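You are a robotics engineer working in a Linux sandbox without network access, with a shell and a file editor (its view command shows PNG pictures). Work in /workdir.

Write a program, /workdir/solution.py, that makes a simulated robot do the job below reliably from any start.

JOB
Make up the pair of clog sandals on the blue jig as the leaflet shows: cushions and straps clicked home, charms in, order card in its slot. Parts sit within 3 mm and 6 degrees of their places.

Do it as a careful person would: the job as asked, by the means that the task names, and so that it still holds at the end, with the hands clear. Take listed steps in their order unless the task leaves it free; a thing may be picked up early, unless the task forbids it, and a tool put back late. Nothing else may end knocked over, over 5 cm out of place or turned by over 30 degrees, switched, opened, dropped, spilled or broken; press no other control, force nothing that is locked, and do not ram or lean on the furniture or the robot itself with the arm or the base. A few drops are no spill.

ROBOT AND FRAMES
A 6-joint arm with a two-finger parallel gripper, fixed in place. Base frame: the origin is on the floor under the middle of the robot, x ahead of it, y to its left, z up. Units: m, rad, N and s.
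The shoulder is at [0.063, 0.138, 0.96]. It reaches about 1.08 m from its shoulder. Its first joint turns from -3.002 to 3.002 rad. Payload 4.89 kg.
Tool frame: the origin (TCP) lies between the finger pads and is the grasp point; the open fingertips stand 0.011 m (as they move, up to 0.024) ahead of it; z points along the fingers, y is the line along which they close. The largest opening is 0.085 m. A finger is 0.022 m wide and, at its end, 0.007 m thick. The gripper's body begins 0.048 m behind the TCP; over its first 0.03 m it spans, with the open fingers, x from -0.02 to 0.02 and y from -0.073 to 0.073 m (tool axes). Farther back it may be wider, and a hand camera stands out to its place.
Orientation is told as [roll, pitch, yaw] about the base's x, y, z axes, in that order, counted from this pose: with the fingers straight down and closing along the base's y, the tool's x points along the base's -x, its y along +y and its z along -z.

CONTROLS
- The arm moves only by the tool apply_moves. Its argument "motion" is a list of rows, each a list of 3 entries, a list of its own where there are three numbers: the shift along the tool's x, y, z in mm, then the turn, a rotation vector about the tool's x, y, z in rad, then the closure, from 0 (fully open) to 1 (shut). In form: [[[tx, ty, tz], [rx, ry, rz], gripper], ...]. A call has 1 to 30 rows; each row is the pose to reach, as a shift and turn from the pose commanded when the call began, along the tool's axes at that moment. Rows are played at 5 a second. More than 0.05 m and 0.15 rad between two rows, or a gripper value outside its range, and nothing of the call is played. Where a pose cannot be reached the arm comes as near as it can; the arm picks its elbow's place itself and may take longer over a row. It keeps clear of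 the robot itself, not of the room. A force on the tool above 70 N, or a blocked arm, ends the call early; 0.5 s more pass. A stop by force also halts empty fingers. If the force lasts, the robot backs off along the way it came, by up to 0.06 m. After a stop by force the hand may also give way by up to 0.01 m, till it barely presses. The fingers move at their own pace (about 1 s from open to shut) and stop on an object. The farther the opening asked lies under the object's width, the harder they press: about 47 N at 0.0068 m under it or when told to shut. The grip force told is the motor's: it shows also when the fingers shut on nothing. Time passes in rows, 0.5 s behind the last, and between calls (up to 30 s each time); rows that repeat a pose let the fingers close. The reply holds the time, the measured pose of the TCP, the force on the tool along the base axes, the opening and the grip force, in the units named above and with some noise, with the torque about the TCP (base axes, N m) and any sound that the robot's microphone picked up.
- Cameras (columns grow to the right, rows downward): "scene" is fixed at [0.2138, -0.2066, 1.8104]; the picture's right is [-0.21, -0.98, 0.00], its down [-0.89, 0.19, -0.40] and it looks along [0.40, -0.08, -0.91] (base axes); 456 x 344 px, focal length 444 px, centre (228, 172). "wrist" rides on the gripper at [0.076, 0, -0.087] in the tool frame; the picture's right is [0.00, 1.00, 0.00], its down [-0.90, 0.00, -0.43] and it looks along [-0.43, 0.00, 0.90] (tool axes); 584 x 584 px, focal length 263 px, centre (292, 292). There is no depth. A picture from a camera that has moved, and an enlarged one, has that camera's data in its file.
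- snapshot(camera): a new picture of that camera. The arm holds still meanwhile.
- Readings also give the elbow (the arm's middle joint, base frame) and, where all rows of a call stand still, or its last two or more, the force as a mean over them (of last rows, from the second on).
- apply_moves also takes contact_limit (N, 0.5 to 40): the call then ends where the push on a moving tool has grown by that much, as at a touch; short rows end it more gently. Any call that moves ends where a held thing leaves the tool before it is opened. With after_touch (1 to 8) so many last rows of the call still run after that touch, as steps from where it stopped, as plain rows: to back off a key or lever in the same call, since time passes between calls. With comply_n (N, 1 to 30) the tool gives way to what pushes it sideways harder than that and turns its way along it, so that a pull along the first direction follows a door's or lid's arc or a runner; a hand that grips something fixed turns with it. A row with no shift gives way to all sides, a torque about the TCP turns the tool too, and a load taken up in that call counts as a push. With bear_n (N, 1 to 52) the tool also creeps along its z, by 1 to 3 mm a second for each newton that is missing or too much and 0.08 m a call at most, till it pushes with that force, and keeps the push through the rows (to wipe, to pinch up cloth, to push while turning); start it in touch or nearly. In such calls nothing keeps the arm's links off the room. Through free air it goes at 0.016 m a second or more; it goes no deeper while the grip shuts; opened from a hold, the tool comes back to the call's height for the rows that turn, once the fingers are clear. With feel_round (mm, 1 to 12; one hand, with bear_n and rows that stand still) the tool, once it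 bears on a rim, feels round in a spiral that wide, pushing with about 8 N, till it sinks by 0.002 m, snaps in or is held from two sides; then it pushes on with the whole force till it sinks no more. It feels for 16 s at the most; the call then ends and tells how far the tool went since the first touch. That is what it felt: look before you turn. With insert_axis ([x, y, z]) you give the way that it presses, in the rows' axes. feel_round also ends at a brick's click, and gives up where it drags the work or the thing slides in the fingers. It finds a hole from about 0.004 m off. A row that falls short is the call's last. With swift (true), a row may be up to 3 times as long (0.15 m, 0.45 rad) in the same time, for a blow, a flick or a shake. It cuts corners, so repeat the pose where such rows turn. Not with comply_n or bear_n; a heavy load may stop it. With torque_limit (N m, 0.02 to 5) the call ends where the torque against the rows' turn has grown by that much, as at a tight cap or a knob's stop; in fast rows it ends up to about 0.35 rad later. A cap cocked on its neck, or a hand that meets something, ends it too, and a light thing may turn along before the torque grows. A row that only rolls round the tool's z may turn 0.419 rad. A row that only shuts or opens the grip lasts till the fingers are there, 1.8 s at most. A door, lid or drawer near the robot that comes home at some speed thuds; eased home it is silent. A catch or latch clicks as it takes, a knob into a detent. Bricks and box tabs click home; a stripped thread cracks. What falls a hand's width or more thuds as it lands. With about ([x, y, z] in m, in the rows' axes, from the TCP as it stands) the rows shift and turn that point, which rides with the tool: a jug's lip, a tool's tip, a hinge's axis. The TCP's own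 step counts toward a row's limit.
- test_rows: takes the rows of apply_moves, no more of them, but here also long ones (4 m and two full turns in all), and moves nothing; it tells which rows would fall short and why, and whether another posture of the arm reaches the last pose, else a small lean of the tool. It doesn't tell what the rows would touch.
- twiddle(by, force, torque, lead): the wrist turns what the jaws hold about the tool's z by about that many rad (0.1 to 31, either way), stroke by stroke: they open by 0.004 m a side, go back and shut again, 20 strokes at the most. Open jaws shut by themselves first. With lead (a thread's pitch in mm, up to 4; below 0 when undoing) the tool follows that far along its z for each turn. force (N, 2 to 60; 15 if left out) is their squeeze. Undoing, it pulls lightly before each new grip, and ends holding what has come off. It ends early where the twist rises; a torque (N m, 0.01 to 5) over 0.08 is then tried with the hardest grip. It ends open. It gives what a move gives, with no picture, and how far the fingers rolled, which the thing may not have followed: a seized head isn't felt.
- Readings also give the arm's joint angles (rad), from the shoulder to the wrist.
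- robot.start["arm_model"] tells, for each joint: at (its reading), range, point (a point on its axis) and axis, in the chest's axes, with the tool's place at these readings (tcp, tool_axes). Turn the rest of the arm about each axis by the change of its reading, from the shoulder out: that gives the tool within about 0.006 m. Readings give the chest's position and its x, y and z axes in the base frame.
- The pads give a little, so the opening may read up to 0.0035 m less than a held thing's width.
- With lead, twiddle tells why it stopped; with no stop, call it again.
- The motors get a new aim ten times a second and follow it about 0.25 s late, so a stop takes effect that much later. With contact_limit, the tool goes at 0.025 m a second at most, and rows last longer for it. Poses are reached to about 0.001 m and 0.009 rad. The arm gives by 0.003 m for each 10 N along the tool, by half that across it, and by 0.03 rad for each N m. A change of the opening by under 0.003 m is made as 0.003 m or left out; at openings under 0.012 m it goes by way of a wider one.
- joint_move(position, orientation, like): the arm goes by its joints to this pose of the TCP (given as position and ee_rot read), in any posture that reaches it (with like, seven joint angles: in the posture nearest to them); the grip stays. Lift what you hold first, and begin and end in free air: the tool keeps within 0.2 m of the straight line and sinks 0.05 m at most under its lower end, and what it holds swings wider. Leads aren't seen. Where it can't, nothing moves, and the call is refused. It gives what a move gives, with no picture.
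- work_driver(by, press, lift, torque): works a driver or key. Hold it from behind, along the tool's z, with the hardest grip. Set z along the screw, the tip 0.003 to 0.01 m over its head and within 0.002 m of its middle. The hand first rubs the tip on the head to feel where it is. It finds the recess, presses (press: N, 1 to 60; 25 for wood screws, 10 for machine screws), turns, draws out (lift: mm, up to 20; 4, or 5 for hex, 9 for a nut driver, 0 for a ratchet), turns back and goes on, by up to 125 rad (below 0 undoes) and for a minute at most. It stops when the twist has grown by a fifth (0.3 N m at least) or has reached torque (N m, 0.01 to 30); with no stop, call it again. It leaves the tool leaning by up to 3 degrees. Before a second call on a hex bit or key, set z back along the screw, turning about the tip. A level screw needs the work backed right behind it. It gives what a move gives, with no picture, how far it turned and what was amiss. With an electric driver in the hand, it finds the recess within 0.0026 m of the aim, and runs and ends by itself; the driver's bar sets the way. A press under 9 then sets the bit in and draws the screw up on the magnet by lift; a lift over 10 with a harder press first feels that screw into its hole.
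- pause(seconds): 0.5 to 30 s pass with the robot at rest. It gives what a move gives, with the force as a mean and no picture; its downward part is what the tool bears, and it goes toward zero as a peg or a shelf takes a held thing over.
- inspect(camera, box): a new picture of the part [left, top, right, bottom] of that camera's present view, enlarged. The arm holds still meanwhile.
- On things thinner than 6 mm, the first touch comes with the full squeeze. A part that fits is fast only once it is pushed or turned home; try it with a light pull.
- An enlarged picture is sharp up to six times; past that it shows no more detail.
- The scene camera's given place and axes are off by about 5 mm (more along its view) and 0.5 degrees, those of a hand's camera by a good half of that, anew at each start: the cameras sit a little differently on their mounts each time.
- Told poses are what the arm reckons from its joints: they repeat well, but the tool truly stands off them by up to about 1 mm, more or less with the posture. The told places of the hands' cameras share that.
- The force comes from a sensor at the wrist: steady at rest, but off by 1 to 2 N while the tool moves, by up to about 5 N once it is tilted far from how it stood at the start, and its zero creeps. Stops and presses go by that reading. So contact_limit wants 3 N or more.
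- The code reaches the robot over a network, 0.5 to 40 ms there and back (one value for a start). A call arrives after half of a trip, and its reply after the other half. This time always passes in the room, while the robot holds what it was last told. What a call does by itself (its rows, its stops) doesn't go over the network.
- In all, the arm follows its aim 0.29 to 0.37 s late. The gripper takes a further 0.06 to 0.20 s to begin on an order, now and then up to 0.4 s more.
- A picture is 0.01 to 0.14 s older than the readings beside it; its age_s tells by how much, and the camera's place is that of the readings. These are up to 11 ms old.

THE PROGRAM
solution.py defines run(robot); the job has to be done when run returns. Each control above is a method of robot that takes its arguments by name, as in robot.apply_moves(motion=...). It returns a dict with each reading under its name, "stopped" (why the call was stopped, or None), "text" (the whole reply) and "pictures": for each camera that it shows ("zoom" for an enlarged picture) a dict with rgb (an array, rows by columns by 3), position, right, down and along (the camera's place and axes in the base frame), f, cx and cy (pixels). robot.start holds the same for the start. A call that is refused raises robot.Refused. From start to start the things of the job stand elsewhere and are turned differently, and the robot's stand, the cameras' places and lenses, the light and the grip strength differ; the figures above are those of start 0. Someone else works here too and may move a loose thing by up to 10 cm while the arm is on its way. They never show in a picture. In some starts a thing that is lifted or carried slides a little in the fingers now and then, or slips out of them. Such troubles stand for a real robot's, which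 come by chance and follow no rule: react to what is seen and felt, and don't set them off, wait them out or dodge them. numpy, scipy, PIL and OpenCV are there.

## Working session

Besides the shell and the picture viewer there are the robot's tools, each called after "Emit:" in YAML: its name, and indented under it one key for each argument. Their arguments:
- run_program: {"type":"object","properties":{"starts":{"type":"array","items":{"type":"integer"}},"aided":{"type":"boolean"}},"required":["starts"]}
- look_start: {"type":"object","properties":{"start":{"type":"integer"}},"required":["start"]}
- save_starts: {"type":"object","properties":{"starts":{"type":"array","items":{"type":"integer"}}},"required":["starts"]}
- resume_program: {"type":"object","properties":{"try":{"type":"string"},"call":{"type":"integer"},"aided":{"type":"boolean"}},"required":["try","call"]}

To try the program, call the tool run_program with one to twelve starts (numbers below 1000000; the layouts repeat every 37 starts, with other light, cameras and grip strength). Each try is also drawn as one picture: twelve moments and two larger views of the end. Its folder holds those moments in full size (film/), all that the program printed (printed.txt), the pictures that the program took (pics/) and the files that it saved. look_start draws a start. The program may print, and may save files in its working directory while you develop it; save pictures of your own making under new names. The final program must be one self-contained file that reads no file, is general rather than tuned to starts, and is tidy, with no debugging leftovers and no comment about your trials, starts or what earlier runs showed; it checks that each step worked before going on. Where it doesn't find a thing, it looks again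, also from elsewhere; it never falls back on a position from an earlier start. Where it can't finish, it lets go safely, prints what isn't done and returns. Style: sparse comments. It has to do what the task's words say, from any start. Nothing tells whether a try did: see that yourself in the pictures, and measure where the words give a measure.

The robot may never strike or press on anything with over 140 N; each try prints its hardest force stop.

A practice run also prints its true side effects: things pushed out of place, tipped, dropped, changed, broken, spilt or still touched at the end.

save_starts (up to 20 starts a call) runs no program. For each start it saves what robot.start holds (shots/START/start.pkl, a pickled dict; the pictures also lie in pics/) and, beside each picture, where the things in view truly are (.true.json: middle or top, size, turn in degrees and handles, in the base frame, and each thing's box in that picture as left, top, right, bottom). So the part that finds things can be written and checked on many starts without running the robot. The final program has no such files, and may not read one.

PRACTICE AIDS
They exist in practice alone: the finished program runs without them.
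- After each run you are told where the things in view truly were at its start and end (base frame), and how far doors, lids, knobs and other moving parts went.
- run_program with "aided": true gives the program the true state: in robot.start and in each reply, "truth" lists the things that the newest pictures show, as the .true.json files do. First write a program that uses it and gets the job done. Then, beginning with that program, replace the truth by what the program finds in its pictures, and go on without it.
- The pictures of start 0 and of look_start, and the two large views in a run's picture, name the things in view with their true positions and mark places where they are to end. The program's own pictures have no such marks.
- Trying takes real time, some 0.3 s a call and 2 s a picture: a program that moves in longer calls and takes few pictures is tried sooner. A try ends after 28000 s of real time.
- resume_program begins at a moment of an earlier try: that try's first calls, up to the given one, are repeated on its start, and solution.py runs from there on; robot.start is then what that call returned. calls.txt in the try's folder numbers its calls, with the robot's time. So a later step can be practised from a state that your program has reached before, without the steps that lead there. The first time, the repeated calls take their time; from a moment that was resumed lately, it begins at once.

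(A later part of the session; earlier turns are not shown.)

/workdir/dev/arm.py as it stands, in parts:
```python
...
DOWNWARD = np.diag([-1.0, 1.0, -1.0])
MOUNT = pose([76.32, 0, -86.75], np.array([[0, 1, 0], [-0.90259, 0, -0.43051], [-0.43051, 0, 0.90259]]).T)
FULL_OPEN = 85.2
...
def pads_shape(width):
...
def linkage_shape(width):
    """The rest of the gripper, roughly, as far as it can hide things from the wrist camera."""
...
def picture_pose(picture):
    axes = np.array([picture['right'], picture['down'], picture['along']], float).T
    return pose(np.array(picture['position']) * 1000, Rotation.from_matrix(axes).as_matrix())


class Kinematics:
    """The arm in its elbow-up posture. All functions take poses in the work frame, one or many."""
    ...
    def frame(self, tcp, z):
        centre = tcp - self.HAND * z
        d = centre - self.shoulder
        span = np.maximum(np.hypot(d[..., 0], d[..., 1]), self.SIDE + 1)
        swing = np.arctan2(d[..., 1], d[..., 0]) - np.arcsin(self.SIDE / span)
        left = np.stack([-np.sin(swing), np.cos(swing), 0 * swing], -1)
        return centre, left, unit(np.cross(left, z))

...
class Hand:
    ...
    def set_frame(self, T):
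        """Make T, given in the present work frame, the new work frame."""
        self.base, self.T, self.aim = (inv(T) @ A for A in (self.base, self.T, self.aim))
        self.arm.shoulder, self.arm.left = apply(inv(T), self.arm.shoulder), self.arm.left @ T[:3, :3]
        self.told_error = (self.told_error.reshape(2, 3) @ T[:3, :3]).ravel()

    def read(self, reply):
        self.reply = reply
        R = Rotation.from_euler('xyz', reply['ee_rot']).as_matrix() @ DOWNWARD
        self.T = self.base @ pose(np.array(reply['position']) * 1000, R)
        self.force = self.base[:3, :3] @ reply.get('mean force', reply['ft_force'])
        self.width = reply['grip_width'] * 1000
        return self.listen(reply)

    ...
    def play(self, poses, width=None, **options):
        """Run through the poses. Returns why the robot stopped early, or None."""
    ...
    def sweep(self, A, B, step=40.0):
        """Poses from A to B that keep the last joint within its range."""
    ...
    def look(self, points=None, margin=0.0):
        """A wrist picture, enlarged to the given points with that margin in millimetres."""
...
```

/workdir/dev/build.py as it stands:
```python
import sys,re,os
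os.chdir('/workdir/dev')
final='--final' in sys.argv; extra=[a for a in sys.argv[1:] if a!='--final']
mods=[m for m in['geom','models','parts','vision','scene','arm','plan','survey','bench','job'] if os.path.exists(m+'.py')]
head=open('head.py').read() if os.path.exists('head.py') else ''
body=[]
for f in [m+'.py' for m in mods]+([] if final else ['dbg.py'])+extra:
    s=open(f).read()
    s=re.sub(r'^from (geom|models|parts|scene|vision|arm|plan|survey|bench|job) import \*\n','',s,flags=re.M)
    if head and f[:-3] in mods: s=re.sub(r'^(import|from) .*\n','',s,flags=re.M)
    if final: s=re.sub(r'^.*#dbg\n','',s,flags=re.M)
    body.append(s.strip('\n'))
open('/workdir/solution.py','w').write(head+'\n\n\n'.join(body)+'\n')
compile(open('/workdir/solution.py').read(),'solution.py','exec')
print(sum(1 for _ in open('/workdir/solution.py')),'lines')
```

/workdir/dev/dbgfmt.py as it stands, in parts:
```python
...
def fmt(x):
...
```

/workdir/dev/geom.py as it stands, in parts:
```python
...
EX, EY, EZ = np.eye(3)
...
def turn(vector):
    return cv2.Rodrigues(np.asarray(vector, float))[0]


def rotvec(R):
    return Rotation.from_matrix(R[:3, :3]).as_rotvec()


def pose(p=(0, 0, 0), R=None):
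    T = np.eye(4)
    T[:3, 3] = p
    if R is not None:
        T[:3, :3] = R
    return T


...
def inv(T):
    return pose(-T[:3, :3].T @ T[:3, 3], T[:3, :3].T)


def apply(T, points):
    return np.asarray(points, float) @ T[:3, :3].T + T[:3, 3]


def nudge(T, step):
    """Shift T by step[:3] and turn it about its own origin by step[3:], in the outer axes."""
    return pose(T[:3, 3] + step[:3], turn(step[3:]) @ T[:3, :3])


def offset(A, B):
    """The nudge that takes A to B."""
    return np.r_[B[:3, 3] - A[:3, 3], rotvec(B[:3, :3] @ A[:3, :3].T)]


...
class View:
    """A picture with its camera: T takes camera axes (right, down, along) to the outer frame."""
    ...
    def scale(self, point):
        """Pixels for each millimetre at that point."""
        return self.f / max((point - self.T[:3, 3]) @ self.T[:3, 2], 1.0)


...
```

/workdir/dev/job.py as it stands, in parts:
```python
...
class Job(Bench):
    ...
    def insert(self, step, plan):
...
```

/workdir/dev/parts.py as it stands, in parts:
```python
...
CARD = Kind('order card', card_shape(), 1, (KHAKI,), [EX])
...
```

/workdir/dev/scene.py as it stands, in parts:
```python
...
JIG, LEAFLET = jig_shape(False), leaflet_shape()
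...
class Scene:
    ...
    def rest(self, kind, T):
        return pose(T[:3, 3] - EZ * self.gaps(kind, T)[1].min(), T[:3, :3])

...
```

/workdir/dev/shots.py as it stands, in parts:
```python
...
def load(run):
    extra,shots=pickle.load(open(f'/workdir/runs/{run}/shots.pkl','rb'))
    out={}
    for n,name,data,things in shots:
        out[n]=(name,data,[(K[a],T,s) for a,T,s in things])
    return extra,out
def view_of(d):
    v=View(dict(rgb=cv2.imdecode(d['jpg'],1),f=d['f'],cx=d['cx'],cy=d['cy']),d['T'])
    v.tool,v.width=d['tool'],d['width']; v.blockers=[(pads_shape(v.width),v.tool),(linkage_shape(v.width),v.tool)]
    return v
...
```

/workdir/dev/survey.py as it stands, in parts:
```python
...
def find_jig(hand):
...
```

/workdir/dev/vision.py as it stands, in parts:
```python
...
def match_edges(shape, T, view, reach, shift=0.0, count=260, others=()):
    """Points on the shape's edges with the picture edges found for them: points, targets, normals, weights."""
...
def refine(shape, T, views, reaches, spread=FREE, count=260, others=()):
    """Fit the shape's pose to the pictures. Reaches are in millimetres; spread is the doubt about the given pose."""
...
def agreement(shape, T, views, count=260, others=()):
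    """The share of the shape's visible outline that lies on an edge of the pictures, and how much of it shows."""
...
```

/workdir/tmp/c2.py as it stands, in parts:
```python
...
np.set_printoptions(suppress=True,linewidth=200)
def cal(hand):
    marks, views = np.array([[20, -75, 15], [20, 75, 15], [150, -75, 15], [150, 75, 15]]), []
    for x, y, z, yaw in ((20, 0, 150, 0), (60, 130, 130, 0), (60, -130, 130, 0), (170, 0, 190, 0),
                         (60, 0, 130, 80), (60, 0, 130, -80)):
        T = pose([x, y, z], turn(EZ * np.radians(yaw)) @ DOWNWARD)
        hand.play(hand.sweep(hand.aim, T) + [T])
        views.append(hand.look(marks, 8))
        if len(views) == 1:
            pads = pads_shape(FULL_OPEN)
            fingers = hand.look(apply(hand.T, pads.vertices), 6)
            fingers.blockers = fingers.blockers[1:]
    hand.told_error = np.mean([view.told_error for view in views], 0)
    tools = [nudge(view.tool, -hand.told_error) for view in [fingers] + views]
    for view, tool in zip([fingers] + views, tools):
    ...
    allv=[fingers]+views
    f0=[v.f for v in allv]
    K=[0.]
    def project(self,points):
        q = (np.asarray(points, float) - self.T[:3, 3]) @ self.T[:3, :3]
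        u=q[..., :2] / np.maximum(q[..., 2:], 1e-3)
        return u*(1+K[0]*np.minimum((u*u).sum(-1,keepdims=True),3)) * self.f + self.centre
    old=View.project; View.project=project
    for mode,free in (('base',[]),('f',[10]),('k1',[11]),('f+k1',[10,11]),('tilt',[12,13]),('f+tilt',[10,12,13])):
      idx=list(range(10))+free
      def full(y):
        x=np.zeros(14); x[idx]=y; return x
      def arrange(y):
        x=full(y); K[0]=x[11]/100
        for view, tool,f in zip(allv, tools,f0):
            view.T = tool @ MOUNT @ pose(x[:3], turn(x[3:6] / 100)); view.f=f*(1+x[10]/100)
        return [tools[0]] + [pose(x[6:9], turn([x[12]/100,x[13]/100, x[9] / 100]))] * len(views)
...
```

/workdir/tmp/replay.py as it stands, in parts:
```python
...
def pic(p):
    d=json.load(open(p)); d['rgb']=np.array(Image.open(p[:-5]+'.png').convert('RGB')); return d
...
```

```bash
cd /workdir; sed -e 's/^        hand.play(hand.sweep(hand.aim, T) + \[T\])/        sw=hand.sweep(hand.aim, T); steps.append(offset(sw[-2],sw[-1])); hand.play(sw + [T])/' -e 's/^def cal(hand):/def cal(hand):\n    steps=[]/' tmp/c2.py > tmp/c3.py; python3 - <<'E'
s=open('/workdir/tmp/c3.py').read()
s=s.replace("(('base',[]),('f',[10]),('k1',[11]),('f+k1',[10,11]),('tilt',[12,13]),('f+tilt',[10,12,13]))","(('base',[]),('lag',[14]),('lag+pitch',[13,14]),('lag+tilt',[12,13,14]))")
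s=s.replace("np.zeros(14)","np.zeros(15)")
s=s.replace("for view, tool,f in zip(allv, tools,f0):\n            view.T = tool @","for view, tool,f,st in zip(allv, tools,f0,[np.zeros(6)]+steps):\n            view.T = nudge(tool,-st*x[14]/100) @")
open('/workdir/tmp/c3.py','w').write(s)
E
OMP_NUM_THREADS=1 python3 tmp/c3.py 027_start124 027_start126 027_start123 026_start113 026_start115
```

```text
027_start124
   base 62 [-2.27  0.65  0.2  -0.22  0.04 -0.01  0.12 -3.04  1.84  0.01  0.    0.    0.    0.    0.  ] [0.98 0.93 0.76 0.77 0.82 0.87 0.76]
    lag 63 [-2.27  0.65  0.19 -0.21  0.04 -0.01  0.13 -3.05  1.81  0.01  0.    0.    0.    0.   -0.06] [0.98 0.93 0.78 0.77 0.81 0.87 0.76]
lag+pitch 51 [-2.28  0.68  0.2  -0.2   0.05 -0.02  0.15 -3.11  2.28  0.09  0.    0.    0.    0.62 -0.14] [0.98 0.93 0.78 0.87 0.86 0.85 0.81]
lag+tilt 50 [-2.3   0.68  0.2  -0.19  0.06 -0.02  0.19 -3.13  2.17  0.21  0.    0.    0.27  0.59 -0.19] [0.98 0.93 0.87 0.78 0.86 0.84 0.8 ]
027_start126
   base 95 [ 2.77  0.34 -1.14  0.76 -0.37  0.4  -2.9   0.33  2.09 -0.78  0.    0.    0.    0.    0.  ] [0.93 0.71 0.5  0.55 0.69 0.8  0.78]
    lag 97 [ 2.8   0.38 -1.16  0.79 -0.4   0.38 -2.86  0.31  1.94 -0.74  0.    0.    0.    0.   -0.65] [0.93 0.66 0.55 0.59 0.71 0.8  0.76]
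lag+pitch 82 [ 2.72  0.28 -1.1   0.69 -0.34  0.37 -2.94  0.19  3.43 -0.67  0.    0.    0.    1.33 -0.32] [0.93 0.74 0.61 0.53 0.76 0.85 0.77]
lag+tilt 67 [ 2.69  0.31 -1.12  0.73 -0.31  0.39 -2.7   0.21  2.68 -0.24  0.    0.    1.19  1.15 -0.59] [0.93 0.83 0.88 0.6  0.78 0.85 0.85]
027_start123
   base 65 [ 0.66 -1.58  2.11  0.14 -0.43 -0.18 -1.99 -1.31 -1.44 -0.04  0.    0.    0.    0.    0.  ] [0.97 0.9  0.74 0.74 0.8  0.79 0.85]
    lag 66 [ 0.66 -1.56  2.11  0.15 -0.43 -0.19 -1.97 -1.3  -1.53 -0.02  0.    0.    0.    0.   -0.28] [0.97 0.88 0.76 0.76 0.8  0.8  0.85]
lag+pitch 55 [ 0.66 -1.54  2.11  0.17 -0.43 -0.19 -1.94 -1.31 -0.96  0.03  0.    0.    0.    0.71 -0.27] [0.97 0.86 0.81 0.86 0.79 0.82 0.85]
lag+tilt 54 [ 0.62 -1.54  2.11  0.16 -0.4  -0.2  -1.93 -1.34 -0.99  0.13  0.    0.    0.22  0.68 -0.23] [0.97 0.87 0.85 0.81 0.81 0.83 0.86]
026_start113
   base 69 [-0.42 -3.06 -1.65 -0.22 -0.19  0.07 -3.17 -2.01  1.78 -0.1   0.    0.    0.    0.    0.  ] [0.97 0.84 0.75 0.72 0.75 0.82 0.86]
    lag 68 [-0.42 -3.08 -1.64 -0.24 -0.18  0.08 -3.2  -2.01  1.88 -0.12  0.    0.    0.    0.    0.31] [0.97 0.87 0.73 0.71 0.77 0.81 0.86]
lag+pitch 54 [-0.47 -3.04 -1.63 -0.22 -0.15  0.07 -3.18 -2.05  2.65 -0.1   0.    0.    0.    0.93  0.36] [0.97 0.86 0.86 0.86 0.81 0.84 0.84]
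lag+tilt 53 [-0.48 -3.05 -1.63 -0.22 -0.14  0.07 -3.18 -2.05  2.65 -0.08  0.    0.    0.05  0.92  0.36] [0.97 0.86 0.86 0.85 0.81 0.83 0.84]
026_start115
   base 70 [-0.65 -1.88  2.34  0.02  0.47 -0.12 -0.8   0.74 -1.    0.39  0.    0.    0.    0.    0.  ] [0.9  0.86 0.78 0.76 0.79 0.83 0.79]
    lag 69 [-0.64 -1.88  2.34  0.01  0.47 -0.11 -0.83  0.75 -0.93  0.36  0.    0.    0.    0.    0.2 ] [0.9  0.88 0.78 0.75 0.8  0.83 0.79]
lag+pitch 58 [-0.64 -1.85  2.35  0.04  0.46 -0.11 -0.79  0.68 -0.32  0.46  0.    0.    0.    0.8   0.2 ] [0.9  0.87 0.83 0.88 0.81 0.84 0.82]
lag+tilt 58 [-0.67 -1.85  2.35  0.04  0.49 -0.12 -0.77  0.67 -0.36  0.53  0.    0.    0.17  0.78  0.22] [0.9  0.88 0.86 0.84 0.81 0.85 0.83]
```

Emit:
save_starts:
  starts: [126,123,113]

```text
shots/126: start.pkl, pics/000_scene.true.json, pics/000_wrist.true.json
shots/123: start.pkl, pics/000_scene.true.json, pics/000_wrist.true.json
shots/113: start.pkl, pics/000_scene.true.json, pics/000_wrist.true.json
```

```bash
cd /workdir; python3 - <<'E'
import json,glob
for s in (126,123,113):
  for f in glob.glob(f'/workdir/shots/{s}/pics/*.true.json'):
    d=json.load(open(f)); 
    for t in (d if isinstance(d,list) else d['things']):
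        if 'jig' in t['name'] : print(s,f[-20:],t)
E
grep "trace jig" runs/027_start126/log.txt | grep -v shot | head -40 | cut -c1-80
```

```text
c37 trace jig 0.70 0.95 moved 1.71 -> [-0.3 1.1] 0.18
c77 trace jig 0.75 0.94 moved 0.23 -> [-0.2 1.1] 0.13
c116 trace jig 0.73 0.92 moved 1.55 -> [-0.4 1.1] 0.14
c140 trace jig 0.75 0.90 moved 0.26 -> [-0.4 1.1] 0.20
c166 trace jig 0.74 0.86 moved 0.63 -> [-0.2 0.8] 0.21
c186 trace jig 0.76 0.72 moved 0.56 -> [-0.1 1.1] 0.23
c204 trace jig 0.72 0.68 moved 0.75 -> [-0.2 0.7] 0.24
c225 trace jig 0.81 0.63 moved 0.59 -> [-0.1 1.0] 0.23
c257 trace jig 0.80 0.64 moved 0.16 -> [-0.5 1.1] 0.12
c289 trace jig 0.76 0.63 moved 0.32 -> [-0.1 1.0] 0.13
c306 trace jig 0.76 0.61 moved 1.98 -> [1.1 2.0] 0.08
c323 trace jig 0.75 0.62 moved 1.82 -> [-0.5 1.2] 0.05
c357 trace jig 0.78 0.64 moved 1.47 -> [0.3 0.9] 0.26
c392 trace jig 0.79 0.64 moved 1.33 -> [-0.5 1.0] 0.11
c409 trace jig 0.79 0.64 moved 0.89 -> [-0.0 1.0] 0.25
c443 trace jig 0.80 0.62 moved 1.33 -> [0.3 1.5] 0.22
c489 trace jig 0.75 0.64 moved 0.60 -> [0.3 0.9] 0.24
c506 trace jig 0.76 0.63 moved 0.39 -> [0.0 1.3] 0.24
c541 trace jig 0.80 0.62 moved 0.67 -> [-0.1 1.1] 0.26
c577 trace jig 0.78 0.62 moved 0.73 -> [0.0 0.8] 0.23
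c598 trace jig 0.56 0.64 moved 2.00 -> [-1.3 1.1] 0.34
c635 trace jig 0.78 0.61 moved 1.50 -> [-0.5 0.8] 0.12
c681 trace jig 0.76 0.62 moved 0.93 -> [0.1 1.0] 0.24
c701 trace jig 0.78 0.62 moved 1.04 -> [0.3 1.0] 0.18
c755 trace jig 0.84 0.56 moved 1.16 -> [0.2 1.4] 0.05
c793 trace jig 0.85 0.56 moved 1.27 -> [0.5 0.9] 0.03
c823 trace jig 0.80 0.57 moved 1.71 -> [0.9 1.7] 0.13
c854 trace jig 0.83 0.62 moved 1.19 -> [-0.1 1.2] 0.12
c927 trace jig 0.79 0.60 moved 1.32 -> [0.0 1.1] 0.05
c965 trace jig 0.76 0.62 moved 1.30 -> [0.5 0.2] 0.13
c1003 trace jig 0.81 0.56 moved 0.43 -> [0.1 1.4] 0.01
c1041 trace jig 0.81 0.60 moved 0.26 -> [-0.2 1.2] 0.06
c1055 trace jig 0.82 0.63 moved 0.67 -> [-0.5 1.0] 0.09
c1121 trace jig 0.82 0.56 moved 0.38 -> [-0.0 1.3] 0.00
c1159 trace jig 0.83 0.60 moved 0.36 -> [0.2 1.4] 0.07
c1197 trace jig 0.79 0.56 moved 0.58 -> [-0.3 1.3] -0.00
c1235 trace jig 0.80 0.56 moved 0.33 -> [-0.1 1.2] -0.01
c1273 trace jig 0.85 0.56 moved 0.37 -> [0.3 1.2] 0.03
c1311 trace jig 0.85 0.56 moved 0.30 -> [0.1 1.3] 0.02
c1349 trace jig 0.87 0.56 moved 0.70 -> [-0.0 1.7] 0.02
```

```bash
cd /workdir; cat > tmp/c4.py <<'E'
import sys; sys.path.insert(0,'/workdir/dev')
from shots import *
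np.set_printoptions(suppress=True,linewidth=200)
def bundle(run):
    e,S=load(run)
    groups=[]
    for n,(name,data,things) in S.items():
        if name=='examine' and things[0][2]>0.49 and things[0][0] is not CARD and not things[0][0].large and len(groups)<22:
            groups.append((things[0][0],things[0][1],[view_of(d) for d in data]))
    M=e['mount']
    # per group, per view residual shift
    for mode in ('none','mount','mount+f','mount+world'):
        nfree={'none':0,'mount':6,'mount+f':7,'mount+world':9}[mode]
        x=np.zeros(nfree+6*len(groups))
        def arrange(x):
            m=np.zeros(9); m[:nfree]=x[:nfree]
            out=[]
            for i,(k,T,vs) in enumerate(groups):
                for v in vs:
                    if not hasattr(v,'f0'): v.f0=v.f
                    tool=v.tool if mode!='mount+world' else nudge(v.tool,np.r_[0,0,0,m[6:9]/100])
                    v.T=tool@M@pose(m[:3],turn(m[3:6]/100)); v.f=v.f0*(1+m[6]/100*(mode=='mount+f'))
                d=x[nfree+6*i:nfree+6*i+6]
                out.append(nudge(T,d*[1,1,1,.03,.03,.03]))
            return out
        def misfit(x):
            out=[]
            for (k,_,vs),T,ms in zip(groups,arrange(x),matches):
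                for v,(p,t,nr,w) in zip(vs,ms):
                    out.append(((v.project(apply(T,p))-t)*nr).sum(1)*np.sqrt(w)/v.scale(T[:3,3]))
            return np.concatenate(out+[x*0.05])
        for reach in (2,1.5,1):
            matches=[]
            for (k,_,vs),T in zip(groups,arrange(x)):
                ms=[]
                for v in vs:
                    p,*rest=match_edges(k.shape,T,v,reach*v.scale(T[:3,3]),count=80); ms.append((apply(inv(T),p),*rest))
                matches.append(ms)
            r=least_squares(misfit,x,loss='cauchy',f_scale=0.25,max_nfev=12); x=r.x
        ag=[agreement(k.shape,T,vs)[0] for (k,_,vs),T in zip(groups,arrange(x))]
        print(run,mode,'cost %.0f'%r.cost,x[:nfree].round(2),'agree %.3f'%np.mean(ag),np.round(ag[-6:],2))
for r in sys.argv[1:]: bundle(r)
E
(OMP_NUM_THREADS=1 python3 tmp/c4.py 027_start126 026_start113 > tmp/o1.txt &  OMP_NUM_THREADS=1 python3 tmp/c4.py 027_start124 027_start123 > tmp/o2.txt; wait); cat tmp/o1.txt tmp/o2.txt
```

```text
027_start126 none cost 69 [] agree 0.636 [0.68 0.67 0.66 0.56 0.53 0.56]
027_start126 mount cost 65 [ 1.26 -2.54 -1.27 -1.83 -0.09 -1.14] agree 0.685 [0.7  0.67 0.65 0.68 0.6  0.57]
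027_start126 mount+f cost 65 [ 1.05 -2.78  1.03 -1.97  0.05 -1.14 -1.44] agree 0.688 [0.71 0.69 0.64 0.67 0.61 0.6 ]
027_start126 mount+world cost 65 [-0.34  0.04 -0.85 -0.22  0.45  0.38 -0.44 -0.45  0.54] agree 0.699 [0.65 0.67 0.67 0.74 0.58 0.64]
026_start113 none cost 46 [] agree 0.805 [0.74 0.78 0.9  0.87 0.87 0.86]
026_start113 mount cost 42 [ 0.36  0.52 -0.59  0.06 -0.14 -0.29] agree 0.825 [0.74 0.79 0.9  0.89 0.87 0.89]
026_start113 mount+f cost 41 [ 0.29  0.41 -0.06 -0.   -0.1  -0.28 -0.36] agree 0.825 [0.74 0.79 0.9  0.89 0.87 0.89]
026_start113 mount+world cost 41 [ 0.35  0.5  -0.63  0.03 -0.18 -0.19  0.12  0.07  0.04] agree 0.826 [0.74 0.79 0.89 0.89 0.87 0.9 ]
027_start124 none cost 32 [] agree 0.814 [0.89 0.89 0.9  0.85 0.96 0.95]
027_start124 mount cost 28 [-0.19  0.17 -0.95 -0.07  0.18 -0.12] agree 0.839 [0.89 0.86 0.87 0.85 0.95 0.96]
027_start124 mount+f cost 27 [-0.11 -0.46  1.12 -0.44  0.13 -0.13 -1.41] agree 0.840 [0.9  0.88 0.89 0.85 0.96 0.96]
027_start124 mount+world cost 27 [-0.11  0.3  -0.96  0.01  0.15 -0.21  0.06 -0.21 -0.02] agree 0.840 [0.86 0.86 0.87 0.85 0.96 0.96]
027_start123 none cost 46 [] agree 0.788 [0.82 0.85 0.9  0.85 0.86 0.83]
027_start123 mount cost 42 [ 0.21  0.14 -0.84 -0.06 -0.12 -0.03] agree 0.803 [0.8  0.87 0.88 0.86 0.87 0.84]
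027_start123 mount+f cost 41 [ 0.18 -0.25  1.08 -0.28 -0.11 -0.03 -1.28] agree 0.804 [0.81 0.87 0.9  0.86 0.87 0.84]
027_start123 mount+world cost 42 [ 0.25  0.34 -0.79  0.05 -0.21  0.13  0.08 -0.13  0.05] agree 0.805 [0.8  0.87 0.9  0.86 0.86 0.85]
```

```bash
cd /workdir; cat > dev/ex6.py <<'E'
def run(robot):
    job = Job(robot); hand = job.hand
    jig = find_jig(hand); hand.set_frame(jig)
    marks = np.array([[20, -75, 15], [20, 75, 15], [150, -75, 15], [150, 75, 15]])
    for extra in (0, 1, 3):
      for x, y, z, yaw in ((20, 0, 150, 0), (60, 130, 130, 0), (60, -130, 130, 0), (170, 0, 190, 0), (60, 0, 130, 80), (60, 0, 130, -80)):
        T = pose([x, y, z], turn(EZ * np.radians(yaw)) @ DOWNWARD)
        hand.play(hand.sweep(hand.aim, T) + [T] * extra)
        T0 = hand.T
        a = hand.look(marks, 8)
        T1 = hand.T
        hand.rest(0.6)
        T2 = hand.T
        hand.T = T1
        b = hand.look(marks, 8)
        g = [np.float32(v.rgb.mean(2)) for v in (a, b)]
        d = np.array(cv2.phaseCorrelate(g[0], g[1], cv2.createHanningWindow(g[0].shape, cv2.CV_32F))[0])
        c = marks.mean(0)
        s = a.scale(c)
        print(extra, 'image', fmt(d / s * 10), 'told', fmt((b.project(c) - a.project(c)) / s * 10), 'reading', fmt(offset(T0, T2)[:3] * 10), '(0.1 mm)')
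E
python3 dev/build.py ex6.py
```

```text
2353 lines
```

Emit:
run_program:
  starts: [126,124]
  aided: true

```text
start 126: the program ran to its end; ended at 76 s after 74 calls; force stops 0; side effects: none; picture: runs/029_start126/film.png
truly, at the start (base frame, m): pinned heel tip middle [0.715, 0.173, 0.771], turned -121.0 degrees; clog heel middle [0.757, -0.066, 0.757], turned -134.0 degrees; left clog sole middle [0.651, -0.092, 0.769], turned -45.0 degrees; daisy charm middle [0.637, 0.037, 0.759], turned 119.0 degrees; daisy charm middle [0.693, 0.032, 0.759], turned -56.0 degrees; stud charm middle [0.733, 0.076, 0.759], turned 53.0 degrees; pinned heel tip middle [0.206, -0.345, 0.771], turned 146.0 degrees; clog heel middle [0.286, -0.442, 0.757], turned -45.0 degrees; right clog sole middle [0.367, -0.375, 0.769], turned -45.0 degrees; daisy charm middle [0.279, -0.69, 0.75], turned -3.0 degrees; daisy charm middle [0.211, -0.491, 0.759], turned 151.0 degrees; stud charm middle [0.344, -0.731, 0.75], turned 164.0 degrees; order card middle [0.492, -0.499, 0.774], turned -135.0 degrees; heel cushion middle [0.697, -0.02, 0.753], turned -164.0 degrees; heel cushion middle [0.245, -0.508, 0.753], turned -36.0 degrees; toe strap middle [0.624, 0.119, 0.758], turned 135.0 degrees
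truly, at the end (base frame, m): pinned heel tip middle [0.715, 0.173, 0.771], turned -121.0 degrees; clog heel middle [0.757, -0.066, 0.757], turned -134.0 degrees; left clog sole middle [0.651, -0.092, 0.769], turned -45.0 degrees; daisy charm middle [0.637, 0.037, 0.759], turned 119.0 degrees; daisy charm middle [0.693, 0.032, 0.759], turned -56.0 degrees; pinned heel tip middle [0.206, -0.345, 0.771], turned 146.0 degrees; clog heel middle [0.286, -0.442, 0.757], turned -45.0 degrees; right clog sole middle [0.367, -0.375, 0.769], turned -45.0 degrees; daisy charm middle [0.279, -0.69, 0.75], turned -3.0 degrees; daisy charm middle [0.211, -0.491, 0.759], turned 151.0 degrees; stud charm middle [0.344, -0.731, 0.75], turned 164.0 degrees; order card middle [0.492, -0.499, 0.774], turned -135.0 degrees; heel cushion middle [0.697, -0.02, 0.753], turned -164.0 degrees; heel cushion middle [0.245, -0.508, 0.753], turned -36.0 degrees; toe strap middle [0.624, 0.119, 0.758], turned 135.0 degrees; toe strap middle [0.348, -0.514, 0.769], turned -45.0 degrees
0 image [2.3 5.7] told [1.6 1.5] reading [1.4 -1.4 -2.0] (0.1 mm)
0 image [1.3 -0.7] told [0.9 0.0] reading [-0.0 -4.2 0.0] (0.1 mm)
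0 image [-2.4 -0.1] told [-0.9 -0.7] reading [0.7 4.9 -1.0] (0.1 mm)
0 image [-0.3 -2.9] told [2.1 3.0] reading [-0.8 -7.8 0.0] (0.1 mm)
0 image [-2.9 -3.7] told [0.0 -0.3] reading [0.7 0.7 -0.0] (0.1 mm)
0 image [-0.5 -0.0] told [-0.2 -0.1] reading [0.0 0.0 1.0] (0.1 mm)
1 image [-0.0 0.6] told [0.1 -0.2] reading [0.0 1.4 -0.0] (0.1 mm)
1 image [-1.1 0.4] told [-0.6 0.4] reading [0.7 -0.7 1.0] (0.1 mm)
1 image [-2.1 0.6] told [-2.2 0.4] reading [0.7 3.5 -1.0] (0.1 mm)
1 image [0.6 -3.1] told [1.8 -2.2] reading [-0.7 -3.5 1.0] (0.1 mm)
1 image [-1.0 0.1] told [-0.1 1.0] reading [0.7 -0.7 -1.0] (0.1 mm)
1 image [0.4 0.6] told [0.8 1.0] reading [-0.7 0.7 -0.0] (0.1 mm)
3 image [-0.1 -0.1] told [0.1 -0.0] reading [0.0 0.0 0.0] (0.1 mm)
3 image [0.7 -0.3] told [1.1 0.4] reading [0.7 -0.7 0.0] (0.1 mm)
3 image [-0.9 -0.3] told [-1.5 -0.4] reading [0.7 0.7 1.0] (0.1 mm)
3 image [0.5 -0.1] told [1.4 -0.1] reading [-0.7 -0.7 -1.0] (0.1 mm)
3 image [-0.0 -0.2] told [0.2 0.0] reading [0.0 0.0 0.0] (0.1 mm)
3 image [0.0 0.0] told [-0.1 0.0] reading [0.0 0.0 0.0] (0.1 mm)

start 124: the program ran to its end; ended at 76 s after 74 calls; force stops 0; side effects: none; picture: runs/029_start124/film.png
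truly, at the start (base frame, m): pinned heel tip middle [0.54, 0.032, 0.771], turned 162.0 degrees; clog heel middle [0.68, -0.24, 0.757], turned -64.0 degrees; left clog sole middle [0.545, -0.127, 0.769], turned -45.0 degrees; daisy charm middle [0.861, -0.125, 0.75], turned 153.0 degrees; daisy charm middle [0.75, -0.159, 0.759], turned 130.0 degrees; stud charm middle [0.8, -0.185, 0.75], turned -31.0 degrees; pinned heel tip middle [0.128, -0.408, 0.771], turned 51.0 degrees; clog heel middle [0.107, -0.567, 0.757], turned 28.0 degrees; right clog sole middle [0.261, -0.41, 0.769], turned -45.0 degrees; daisy charm middle [0.39, -0.573, 0.759], turned 25.0 degrees; daisy charm middle [0.314, -0.587, 0.759], turned -11.0 degrees; stud charm middle [0.05, -0.486, 0.759], turned 92.0 degrees; order card middle [0.386, -0.534, 0.774], turned -135.0 degrees; heel cushion middle [0.613, 0.142, 0.753], turned -131.0 degrees; heel cushion middle [0.157, -0.485, 0.753], turned -65.0 degrees; toe strap middle [0.687, 0.031, 0.764], turned 2.0 degrees
truly, at the end (base frame, m): pinned heel tip middle [0.54, 0.032, 0.771], turned 162.0 degrees; clog heel middle [0.68, -0.24, 0.757], turned -64.0 degrees; left clog sole middle [0.545, -0.127, 0.769], turned -45.0 degrees; daisy charm middle [0.861, -0.125, 0.75], turned 153.0 degrees; daisy charm middle [0.75, -0.159, 0.759], turned 130.0 degrees; stud charm middle [0.8, -0.185, 0.75], turned -31.0 degrees; pinned heel tip middle [0.128, -0.408, 0.771], turned 51.0 degrees; clog heel middle [0.107, -0.567, 0.757], turned 28.0 degrees; right clog sole middle [0.261, -0.41, 0.769], turned -45.0 degrees; daisy charm middle [0.39, -0.573, 0.759], turned 25.0 degrees; daisy charm middle [0.314, -0.587, 0.759], turned -11.0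 degrees; stud charm middle [0.05, -0.486, 0.759], turned 92.0 degrees; order card middle [0.386, -0.534, 0.774], turned -135.0 degrees; heel cushion middle [0.613, 0.142, 0.753], turned -131.0 degrees; heel cushion middle [0.157, -0.485, 0.753], turned -65.0 degrees; toe strap middle [0.687, 0.031, 0.764], turned 2.0 degrees
0 image [0.1 -0.9] told [0.5 -1.8] reading [-1.4 -0.0 1.0] (0.1 mm)
0 image [1.8 -0.8] told [3.0 -1.4] reading [0.0 -4.2 2.0] (0.1 mm)
0 image [-0.7 0.4] told [-1.4 1.4] reading [-0.0 4.2 -1.0] (0.1 mm)
0 image [-8.7 -0.2] told [-3.4 -1.7] reading [-0.7 -6.4 -3.0] (0.1 mm)
0 image [-2.7 1.5] told [-1.7 1.5] reading [-0.7 -0.7 -0.0] (0.1 mm)
0 image [-0.4 0.4] told [0.8 1.2] reading [-0.0 0.0 1.0] (0.1 mm)
1 image [-3.0 -0.1] told [-0.2 1.0] reading [0.7 2.1 -1.0] (0.1 mm)
1 image [1.5 -1.5] told [1.8 -2.0] reading [0.7 -2.1 1.0] (0.1 mm)
1 image [-0.5 0.3] told [-1.0 1.5] reading [-0.0 2.8 -1.0] (0.1 mm)
1 image [-3.0 -2.9] told [-2.6 -1.6] reading [-0.0 1.4 -0.0] (0.1 mm)
1 image [-1.5 0.1] told [-1.2 0.4] reading [-0.7 0.7 -1.0] (0.1 mm)
1 image [-0.4 0.2] told [-0.3 -0.5] reading [0.0 0.0 0.0] (0.1 mm)
3 image [-0.1 -0.2] told [0.3 -0.1] reading [0.0 0.0 0.0] (0.1 mm)
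3 image [0.9 -0.4] told [0.6 -0.8] reading [0.0 -1.4 0.0] (0.1 mm)
3 image [-1.0 -0.3] told [-1.0 -0.6] reading [-0.0 1.4 -1.0] (0.1 mm)
3 image [0.8 0.2] told [0.9 0.9] reading [0.0 -1.4 0.0] (0.1 mm)
3 image [-0.4 0.1] told [-1.0 -0.2] reading [0.0 0.0 0.0] (0.1 mm)
3 image [0.1 -0.0] told [-0.1 -0.0] reading [0.0 0.0 0.0] (0.1 mm)
```

```bash
cd /workdir; cat > tmp/c5.py <<'E'
import sys; sys.path.insert(0,'/workdir/tmp')
from replay import *
np.set_printoptions(suppress=True,linewidth=200,precision=2)
for s in sys.argv[1:]:
    e,S=load('027_start'+s)
    ps=[p for p in sorted(glob.glob(f'/workdir/runs/029_start{s}/pics/*zoom.json'))][1::2]
    for i,p in enumerate(ps):
        d=pic(p); told=e['base']@picture_pose(d)@inv(MOUNT)
        if i==0:
            # told error from the run: tool stored vs told
            te={'126':[-0.6,-0.29,-0.83,0,-0.0008,-0.0007],'124':[0.6,0.52,-0.82,0.0002,-0.0006,-0.0003]}[s]
        tool=nudge(told,-np.array(te)); v=View(d,tool@e['mount']); v.blockers=[(pads_shape(FULL_OPEN),tool),(linkage_shape(FULL_OPEN),tool)]
        c=pose([85,0,15])
        T=refine(JIG,np.eye(4),[v],(3,2,1.5,1,.7),np.array([5,5,.01,1e-4,1e-4,.05]),900)
        T3=refine(JIG,T.T,[v],(1.5,1,.7),np.array([5,5,5,1e-4,1e-4,.05]),900)
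        T6=refine(JIG,T.T,[v],(1.5,1,.7),np.array([5,5,5,.05,.05,.05]),900)
        print(s,i%6,'%.2f'%T.score,(T.T@c)[:3,3]-c[:3,3],'%.2f'%np.degrees(rotvec(T.T))[2],'| %.2f'%T3.score,(T3.T@c)[:3,3]-c[:3,3],'| %.2f'%T6.score,(T6.T@c)[:3,3]-c[:3,3],np.degrees(rotvec(T6.T)))
E
OMP_NUM_THREADS=1 python3 tmp/c5.py 126 124 | sort -s -k1,2
```

```text
124 0 0.92 [ 0.03  0.03 -0.  ] -0.05 | 0.93 [ 0.2   0.04 -0.23] | 0.91 [ 0.2   0.04 -0.09] [ 0.    0.24 -0.  ]
124 0 0.90 [-0.05 -0.16 -0.  ] -0.07 | 0.91 [ 0.2  -0.13 -0.36] | 0.90 [ 0.23 -0.13 -0.21] [-0.05  0.27 -0.01]
124 0 0.92 [-0.2  -0.14 -0.  ] -0.07 | 0.93 [ 0.01 -0.11 -0.28] | 0.92 [ 0.05 -0.11 -0.16] [-0.06  0.24 -0.02]
124 1 0.76 [-0.11  0.07 -0.  ] 0.04 | 0.84 [ 0.51 -0.22 -0.89] | 0.91 [ 0.02  0.14 -0.08] [0.26 0.29 0.11]
124 1 0.78 [ 0.1   0.01 -0.  ] 0.13 | 0.84 [ 0.56 -0.22 -0.67] | 0.92 [0.07 0.16 0.19] [0.26 0.28 0.11]
124 1 0.77 [ 0.04  0.12 -0.  ] 0.03 | 0.84 [ 0.65 -0.09 -0.83] | 0.91 [0.13 0.29 0.05] [0.27 0.3  0.12]
124 2 0.86 [-0.03 -0.02 -0.  ] -0.27 | 0.87 [ 0.04  0.12 -0.16] | 0.93 [-0.17 -0.24  0.42] [-0.16  0.27 -0.17]
124 2 0.84 [-0.01 -0.15 -0.  ] -0.30 | 0.85 [ 0.06 -0.02 -0.16] | 0.93 [-0.18 -0.4   0.48] [-0.2   0.29 -0.19]
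124 2 0.84 [-0.02 -0.1  -0.  ] -0.28 | 0.85 [ 0.05  0.03 -0.16] | 0.92 [-0.19 -0.34  0.46] [-0.2   0.27 -0.19]
124 3 0.85 [0.16 0.07 0.  ] 0.05 | 0.85 [0.13 0.06 0.2 ] | 0.87 [ 0.24  0.03 -0.27] [0.58 0.13 0.12]
124 3 0.83 [0.09 0.08 0.  ] 0.04 | 0.83 [0.07 0.07 0.1 ] | 0.85 [ 0.18  0.05 -0.38] [0.56 0.11 0.13]
124 3 0.84 [0.24 0.22 0.  ] 0.05 | 0.84 [0.21 0.21 0.2 ] | 0.87 [ 0.31  0.18 -0.24] [0.56 0.11 0.12]
124 4 0.86 [-0.06  0.18  0.  ] -0.09 | 0.87 [-0.13  0.1   0.18] | 0.89 [-0.17 -0.2   0.62] [-0.53  0.59 -0.27]
124 4 0.87 [-0.31 -0.03  0.  ] -0.10 | 0.87 [-0.39 -0.11  0.19] | 0.89 [-0.42 -0.38  0.6 ] [-0.51  0.57 -0.26]
124 4 0.87 [-0.26  0.17 -0.  ] -0.12 | 0.87 [-0.25  0.18 -0.02] | 0.89 [-0.29 -0.12  0.43] [-0.56  0.61 -0.27]
124 5 0.87 [-0.4  -0.12 -0.  ] 0.13 | 0.87 [-0.29 -0.15 -0.25] | 0.88 [-0.16 -0.02 -0.2 ] [0.41 0.58 0.24]
124 5 0.86 [ 0.11 -0.29 -0.  ] 0.12 | 0.86 [ 0.26 -0.36 -0.33] | 0.87 [ 0.39 -0.23 -0.29] [0.4  0.56 0.26]
124 5 0.85 [-0.37 -0.1  -0.  ] 0.07 | 0.86 [-0.12 -0.2  -0.54] | 0.87 [ 0.01 -0.08 -0.51] [0.4  0.56 0.25]
126 0 0.78 [-0.36  0.22 -0.  ] -0.05 | 0.87 [ 0.2   0.31 -0.8 ] | 0.91 [ 0.16  0.27 -0.56] [0.37 0.47 0.13]
126 0 0.77 [-0.64  0.17 -0.  ] -0.03 | 0.87 [ 0.02  0.26 -0.9 ] | 0.91 [ 0.    0.23 -0.68] [0.38 0.48 0.16]
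126 0 0.77 [-0.38  0.1  -0.  ] -0.05 | 0.85 [ 0.18  0.2  -0.78] | 0.91 [ 0.15  0.18 -0.59] [0.38 0.47 0.17]
126 1 0.59 [-0.63 -0.89 -0.  ] -0.58 | 0.74 [ 0.21 -1.16 -1.52] | 0.90 [ 0.19 -0.27 -0.92] [0.57 0.59 0.24]
126 1 0.61 [-0.5 -0.9 -0. ] -0.51 | 0.75 [ 0.27 -1.18 -1.36] | 0.91 [ 0.25 -0.32 -0.82] [0.53 0.62 0.26]
126 1 0.60 [-0.62 -0.86 -0.  ] -0.55 | 0.75 [ 0.23 -1.14 -1.52] | 0.90 [ 0.14 -0.23 -0.83] [0.6  0.57 0.24]
126 2 0.75 [0.4  1.48 0.  ] 0.03 | 0.85 [-0.41  0.02  1.29] | 0.92 [-0.21 -0.07  1.16] [0.17 0.45 0.04]
126 2 0.75 [0.37 1.25 0.  ] -0.07 | 0.86 [-0.23  0.02  1.09] | 0.92 [-0.14 -0.22  1.13] [ 0.15  0.43 -0.02]
126 2 0.75 [0.36 1.34 0.  ] -0.08 | 0.86 [-0.23  0.08  1.11] | 0.92 [-0.11 -0.13  1.1 ] [ 0.17  0.45 -0.02]
126 3 0.76 [-0.06 -0.11  0.  ] 0.14 | 0.80 [-0.18 -0.15  0.71] | 0.81 [ 0.04 -0.17 -0.17] [0.91 0.37 0.29]
126 3 0.77 [ 0.04 -0.06  0.  ] 0.13 | 0.81 [-0.09 -0.11  0.7 ] | 0.83 [ 0.11 -0.13 -0.15] [0.87 0.32 0.27]
126 3 0.77 [ 0.14 -0.18  0.  ] 0.10 | 0.81 [ 0.01 -0.23  0.73] | 0.84 [ 0.24 -0.24 -0.21] [0.93 0.42 0.26]
126 4 0.85 [ 0.09 -0.4   0.  ] -0.11 | 0.85 [ 0.02 -0.49  0.19] | 0.89 [ 0.1  -0.68  0.39] [-0.23  0.69 -0.12]
126 4 0.86 [-0.07 -0.23 -0.  ] -0.11 | 0.86 [-0.12 -0.28  0.13] | 0.89 [-0.03 -0.5   0.33] [-0.22  0.69 -0.12]
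126 4 0.85 [-0.26 -0.11 -0.  ] -0.13 | 0.85 [-0.31 -0.18  0.15] | 0.88 [-0.23 -0.35  0.32] [-0.2   0.67 -0.12]
126 5 0.82 [-0.06  0.01 -0.  ] 0.16 | 0.82 [-0.   -0.01 -0.13] | 0.89 [ 0.24  0.12 -0.32] [0.8  0.7  0.37]
126 5 0.83 [-0.07  0.   -0.  ] 0.14 | 0.83 [-0.02 -0.02 -0.11] | 0.88 [ 0.2   0.09 -0.29] [0.78 0.62 0.33]
126 5 0.83 [-0.02 -0.05 -0.  ] 0.15 | 0.84 [ 0.11 -0.08 -0.34] | 0.90 [ 0.33  0.08 -0.49] [0.8  0.65 0.36]
```

```bash
cd /workdir; cat > tmp/c6.py <<'E'
import sys; sys.path.insert(0,'/workdir/dev')
from shots import *
np.set_printoptions(suppress=True,linewidth=200)
st=pickle.load(open('/workdir/shots/0/start.pkl','rb'))
def twists(arm,T):
    z=T[:3,2]; centre,left,back=arm.frame(T[:3,3],z)
    knuckle = centre + arm.WRIST * back
    wrist = knuckle - arm.SIDE * left
    span = np.linalg.norm(wrist - arm.shoulder)
    ahead = (wrist - arm.shoulder) / span
    along = (span ** 2 + arm.UPPER ** 2 - arm.FORE ** 2) / (2 * span)
    elbow = arm.shoulder + ahead * along + np.cross(ahead, left) * np.sqrt(max(arm.UPPER ** 2 - along ** 2, 0))
    return np.array([np.r_[np.cross(a,T[:3,3]-p),a] for a,p in ((EZ,arm.shoulder),(left,arm.shoulder),(left,elbow),(left,wrist),(back,centre))])
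def bundle(run):
    e,S=load(run)
    arm=Kinematics(st); arm.shoulder=e['shoulder']
    groups=[]
    for n,(name,data,things) in S.items():
        if name=='examine' and things[0][2]>0.49 and things[0][0] is not CARD and not things[0][0].large and len(groups)<22:
            groups.append((things[0][0],things[0][1],[view_of(d) for d in data]))
    for k,T,vs in groups:
        for v in vs: v.f0=v.f; v.J=twists(arm,v.tool)
    M=e['mount']
    for mode in MODES:
        nfree={'mount':6,'joints':11,'world':9,'axes':11,'swing':9}[mode]
        x=np.zeros(nfree+6*len(groups))
        def arrange(x):
            m=x[:nfree]
            out=[]
            for i,(k,T,vs) in enumerate(groups):
                for v in vs:
                    tool=v.tool
                    if mode=='joints': tool=nudge(tool,m[6:11]/300@v.J)
                    if mode=='axes': tool=nudge(tool,m[6:11]/300@v.J*[0,0,0,1,1,1])
                    if mode=='world': tool=nudge(tool,np.r_[0,0,0,m[6:9]/100])
                    if mode=='swing': l=v.J[1,3:]; tool=nudge(tool,np.r_[0,0,0,m[6:9]/100@np.array([np.cross(l,EZ),l,EZ])])
                    v.T=tool@M@pose(m[:3],turn(m[3:6]/100))
                d=x[nfree+6*i:nfree+6*i+6]
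                out.append(nudge(T,d*[1,1,1,.03,.03,.03]))
            return out
        def misfit(x):
            out=[]
            for (k,_,vs),T,ms in zip(groups,arrange(x),matches):
                for v,(p,t,nr,w) in zip(vs,ms):
                    out.append(((v.project(apply(T,p))-t)*nr).sum(1)*np.sqrt(w)/v.scale(T[:3,3]))
            return np.concatenate(out+[x*0.05])
        for reach in (2.5,2,1.5,1):
            matches=[]
            for (k,_,vs),T in zip(groups,arrange(x)):
                ms=[]
                for v in vs:
                    p,*rest=match_edges(k.shape,T,v,reach*v.scale(T[:3,3]),count=80); ms.append((apply(inv(T),p),*rest))
                matches.append(ms)
            r=least_squares(misfit,x,loss='cauchy',f_scale=reach/4,max_nfev=12); x=r.x
        ag=[agreement(k.shape,T,vs)[0] for (k,_,vs),T in zip(groups,arrange(x))]
        print(run,mode,'cost %.0f'%r.cost,x[:nfree].round(2),'agree %.3f'%np.mean(ag),np.round(ag[-6:],2),flush=True)
MODES=('joints','axes','swing')
if __name__=='__main__':
  for r in sys.argv[1:]: bundle(r)
E
(OMP_NUM_THREADS=1 python3 tmp/c6.py 027_start126 026_start113 > tmp/o1.txt &  OMP_NUM_THREADS=1 python3 tmp/c6.py 027_start124 027_start123 > tmp/o2.txt; wait); cat tmp/o1.txt tmp/o2.txt
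```

```text
027_start126 joints cost 43 [ 0.11  0.82 -0.33  0.31 -0.02  0.45  1.36 -0.32 -0.29 -0.85  1.93] agree 0.805 [0.83 0.85 0.82 0.81 0.79 0.8 ]
027_start126 axes cost 53 [-0.43  1.07 -1.    0.28  0.42  0.31  0.06 -0.61 -0.61 -0.61  5.6 ] agree 0.768 [0.8  0.68 0.72 0.77 0.65 0.72]
027_start126 swing cost 58 [ 0.43  0.64 -0.99  0.11 -0.11  0.25 -1.13 -0.79  0.72] agree 0.754 [0.72 0.65 0.68 0.77 0.68 0.7 ]
026_start113 joints cost 40 [ 0.41  0.43 -0.52  0.01 -0.22 -0.14  0.06 -1.09  0.27  0.19 -0.03] agree 0.828 [0.76 0.78 0.9  0.89 0.87 0.9 ]
026_start113 axes cost 41 [ 0.39  0.42 -0.64 -0.01 -0.21 -0.15  0.37  0.05  0.05  0.05 -0.51] agree 0.826 [0.73 0.79 0.89 0.89 0.87 0.9 ]
026_start113 swing cost 41 [ 0.34  0.44 -0.67 -0.01 -0.17 -0.2   0.11  0.06  0.05] agree 0.826 [0.73 0.79 0.88 0.89 0.87 0.9 ]
027_start124 joints cost 27 [-0.09  0.33 -1.05 -0.01  0.14 -0.23 -0.04  0.71 -0.37  0.18 -0.03] agree 0.839 [0.87 0.87 0.87 0.85 0.96 0.96]
027_start124 axes cost 28 [-0.06  0.24 -0.94 -0.01  0.12 -0.21  0.03 -0.17 -0.17 -0.17 -0.21] agree 0.840 [0.87 0.87 0.87 0.85 0.96 0.96]
027_start124 swing cost 27 [-0.12  0.28 -0.96  0.    0.16 -0.21  0.16 -0.18 -0.03] agree 0.839 [0.87 0.86 0.87 0.85 0.97 0.96]
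027_start123 joints cost 42 [ 0.23  0.15 -0.9  -0.07 -0.14 -0.05  0.01  0.33 -0.24  0.18  0.04] agree 0.805 [0.82 0.87 0.88 0.86 0.86 0.85]
027_start123 axes cost 42 [ 0.29  0.24 -0.8   0.01 -0.2   0.03  0.16 -0.09 -0.09 -0.09 -0.06] agree 0.806 [0.8  0.87 0.89 0.87 0.87 0.85]
027_start123 swing cost 42 [ 0.29  0.27 -0.81  0.01 -0.22  0.1   0.09 -0.08  0.07] agree 0.806 [0.81 0.87 0.9  0.87 0.87 0.85]
```

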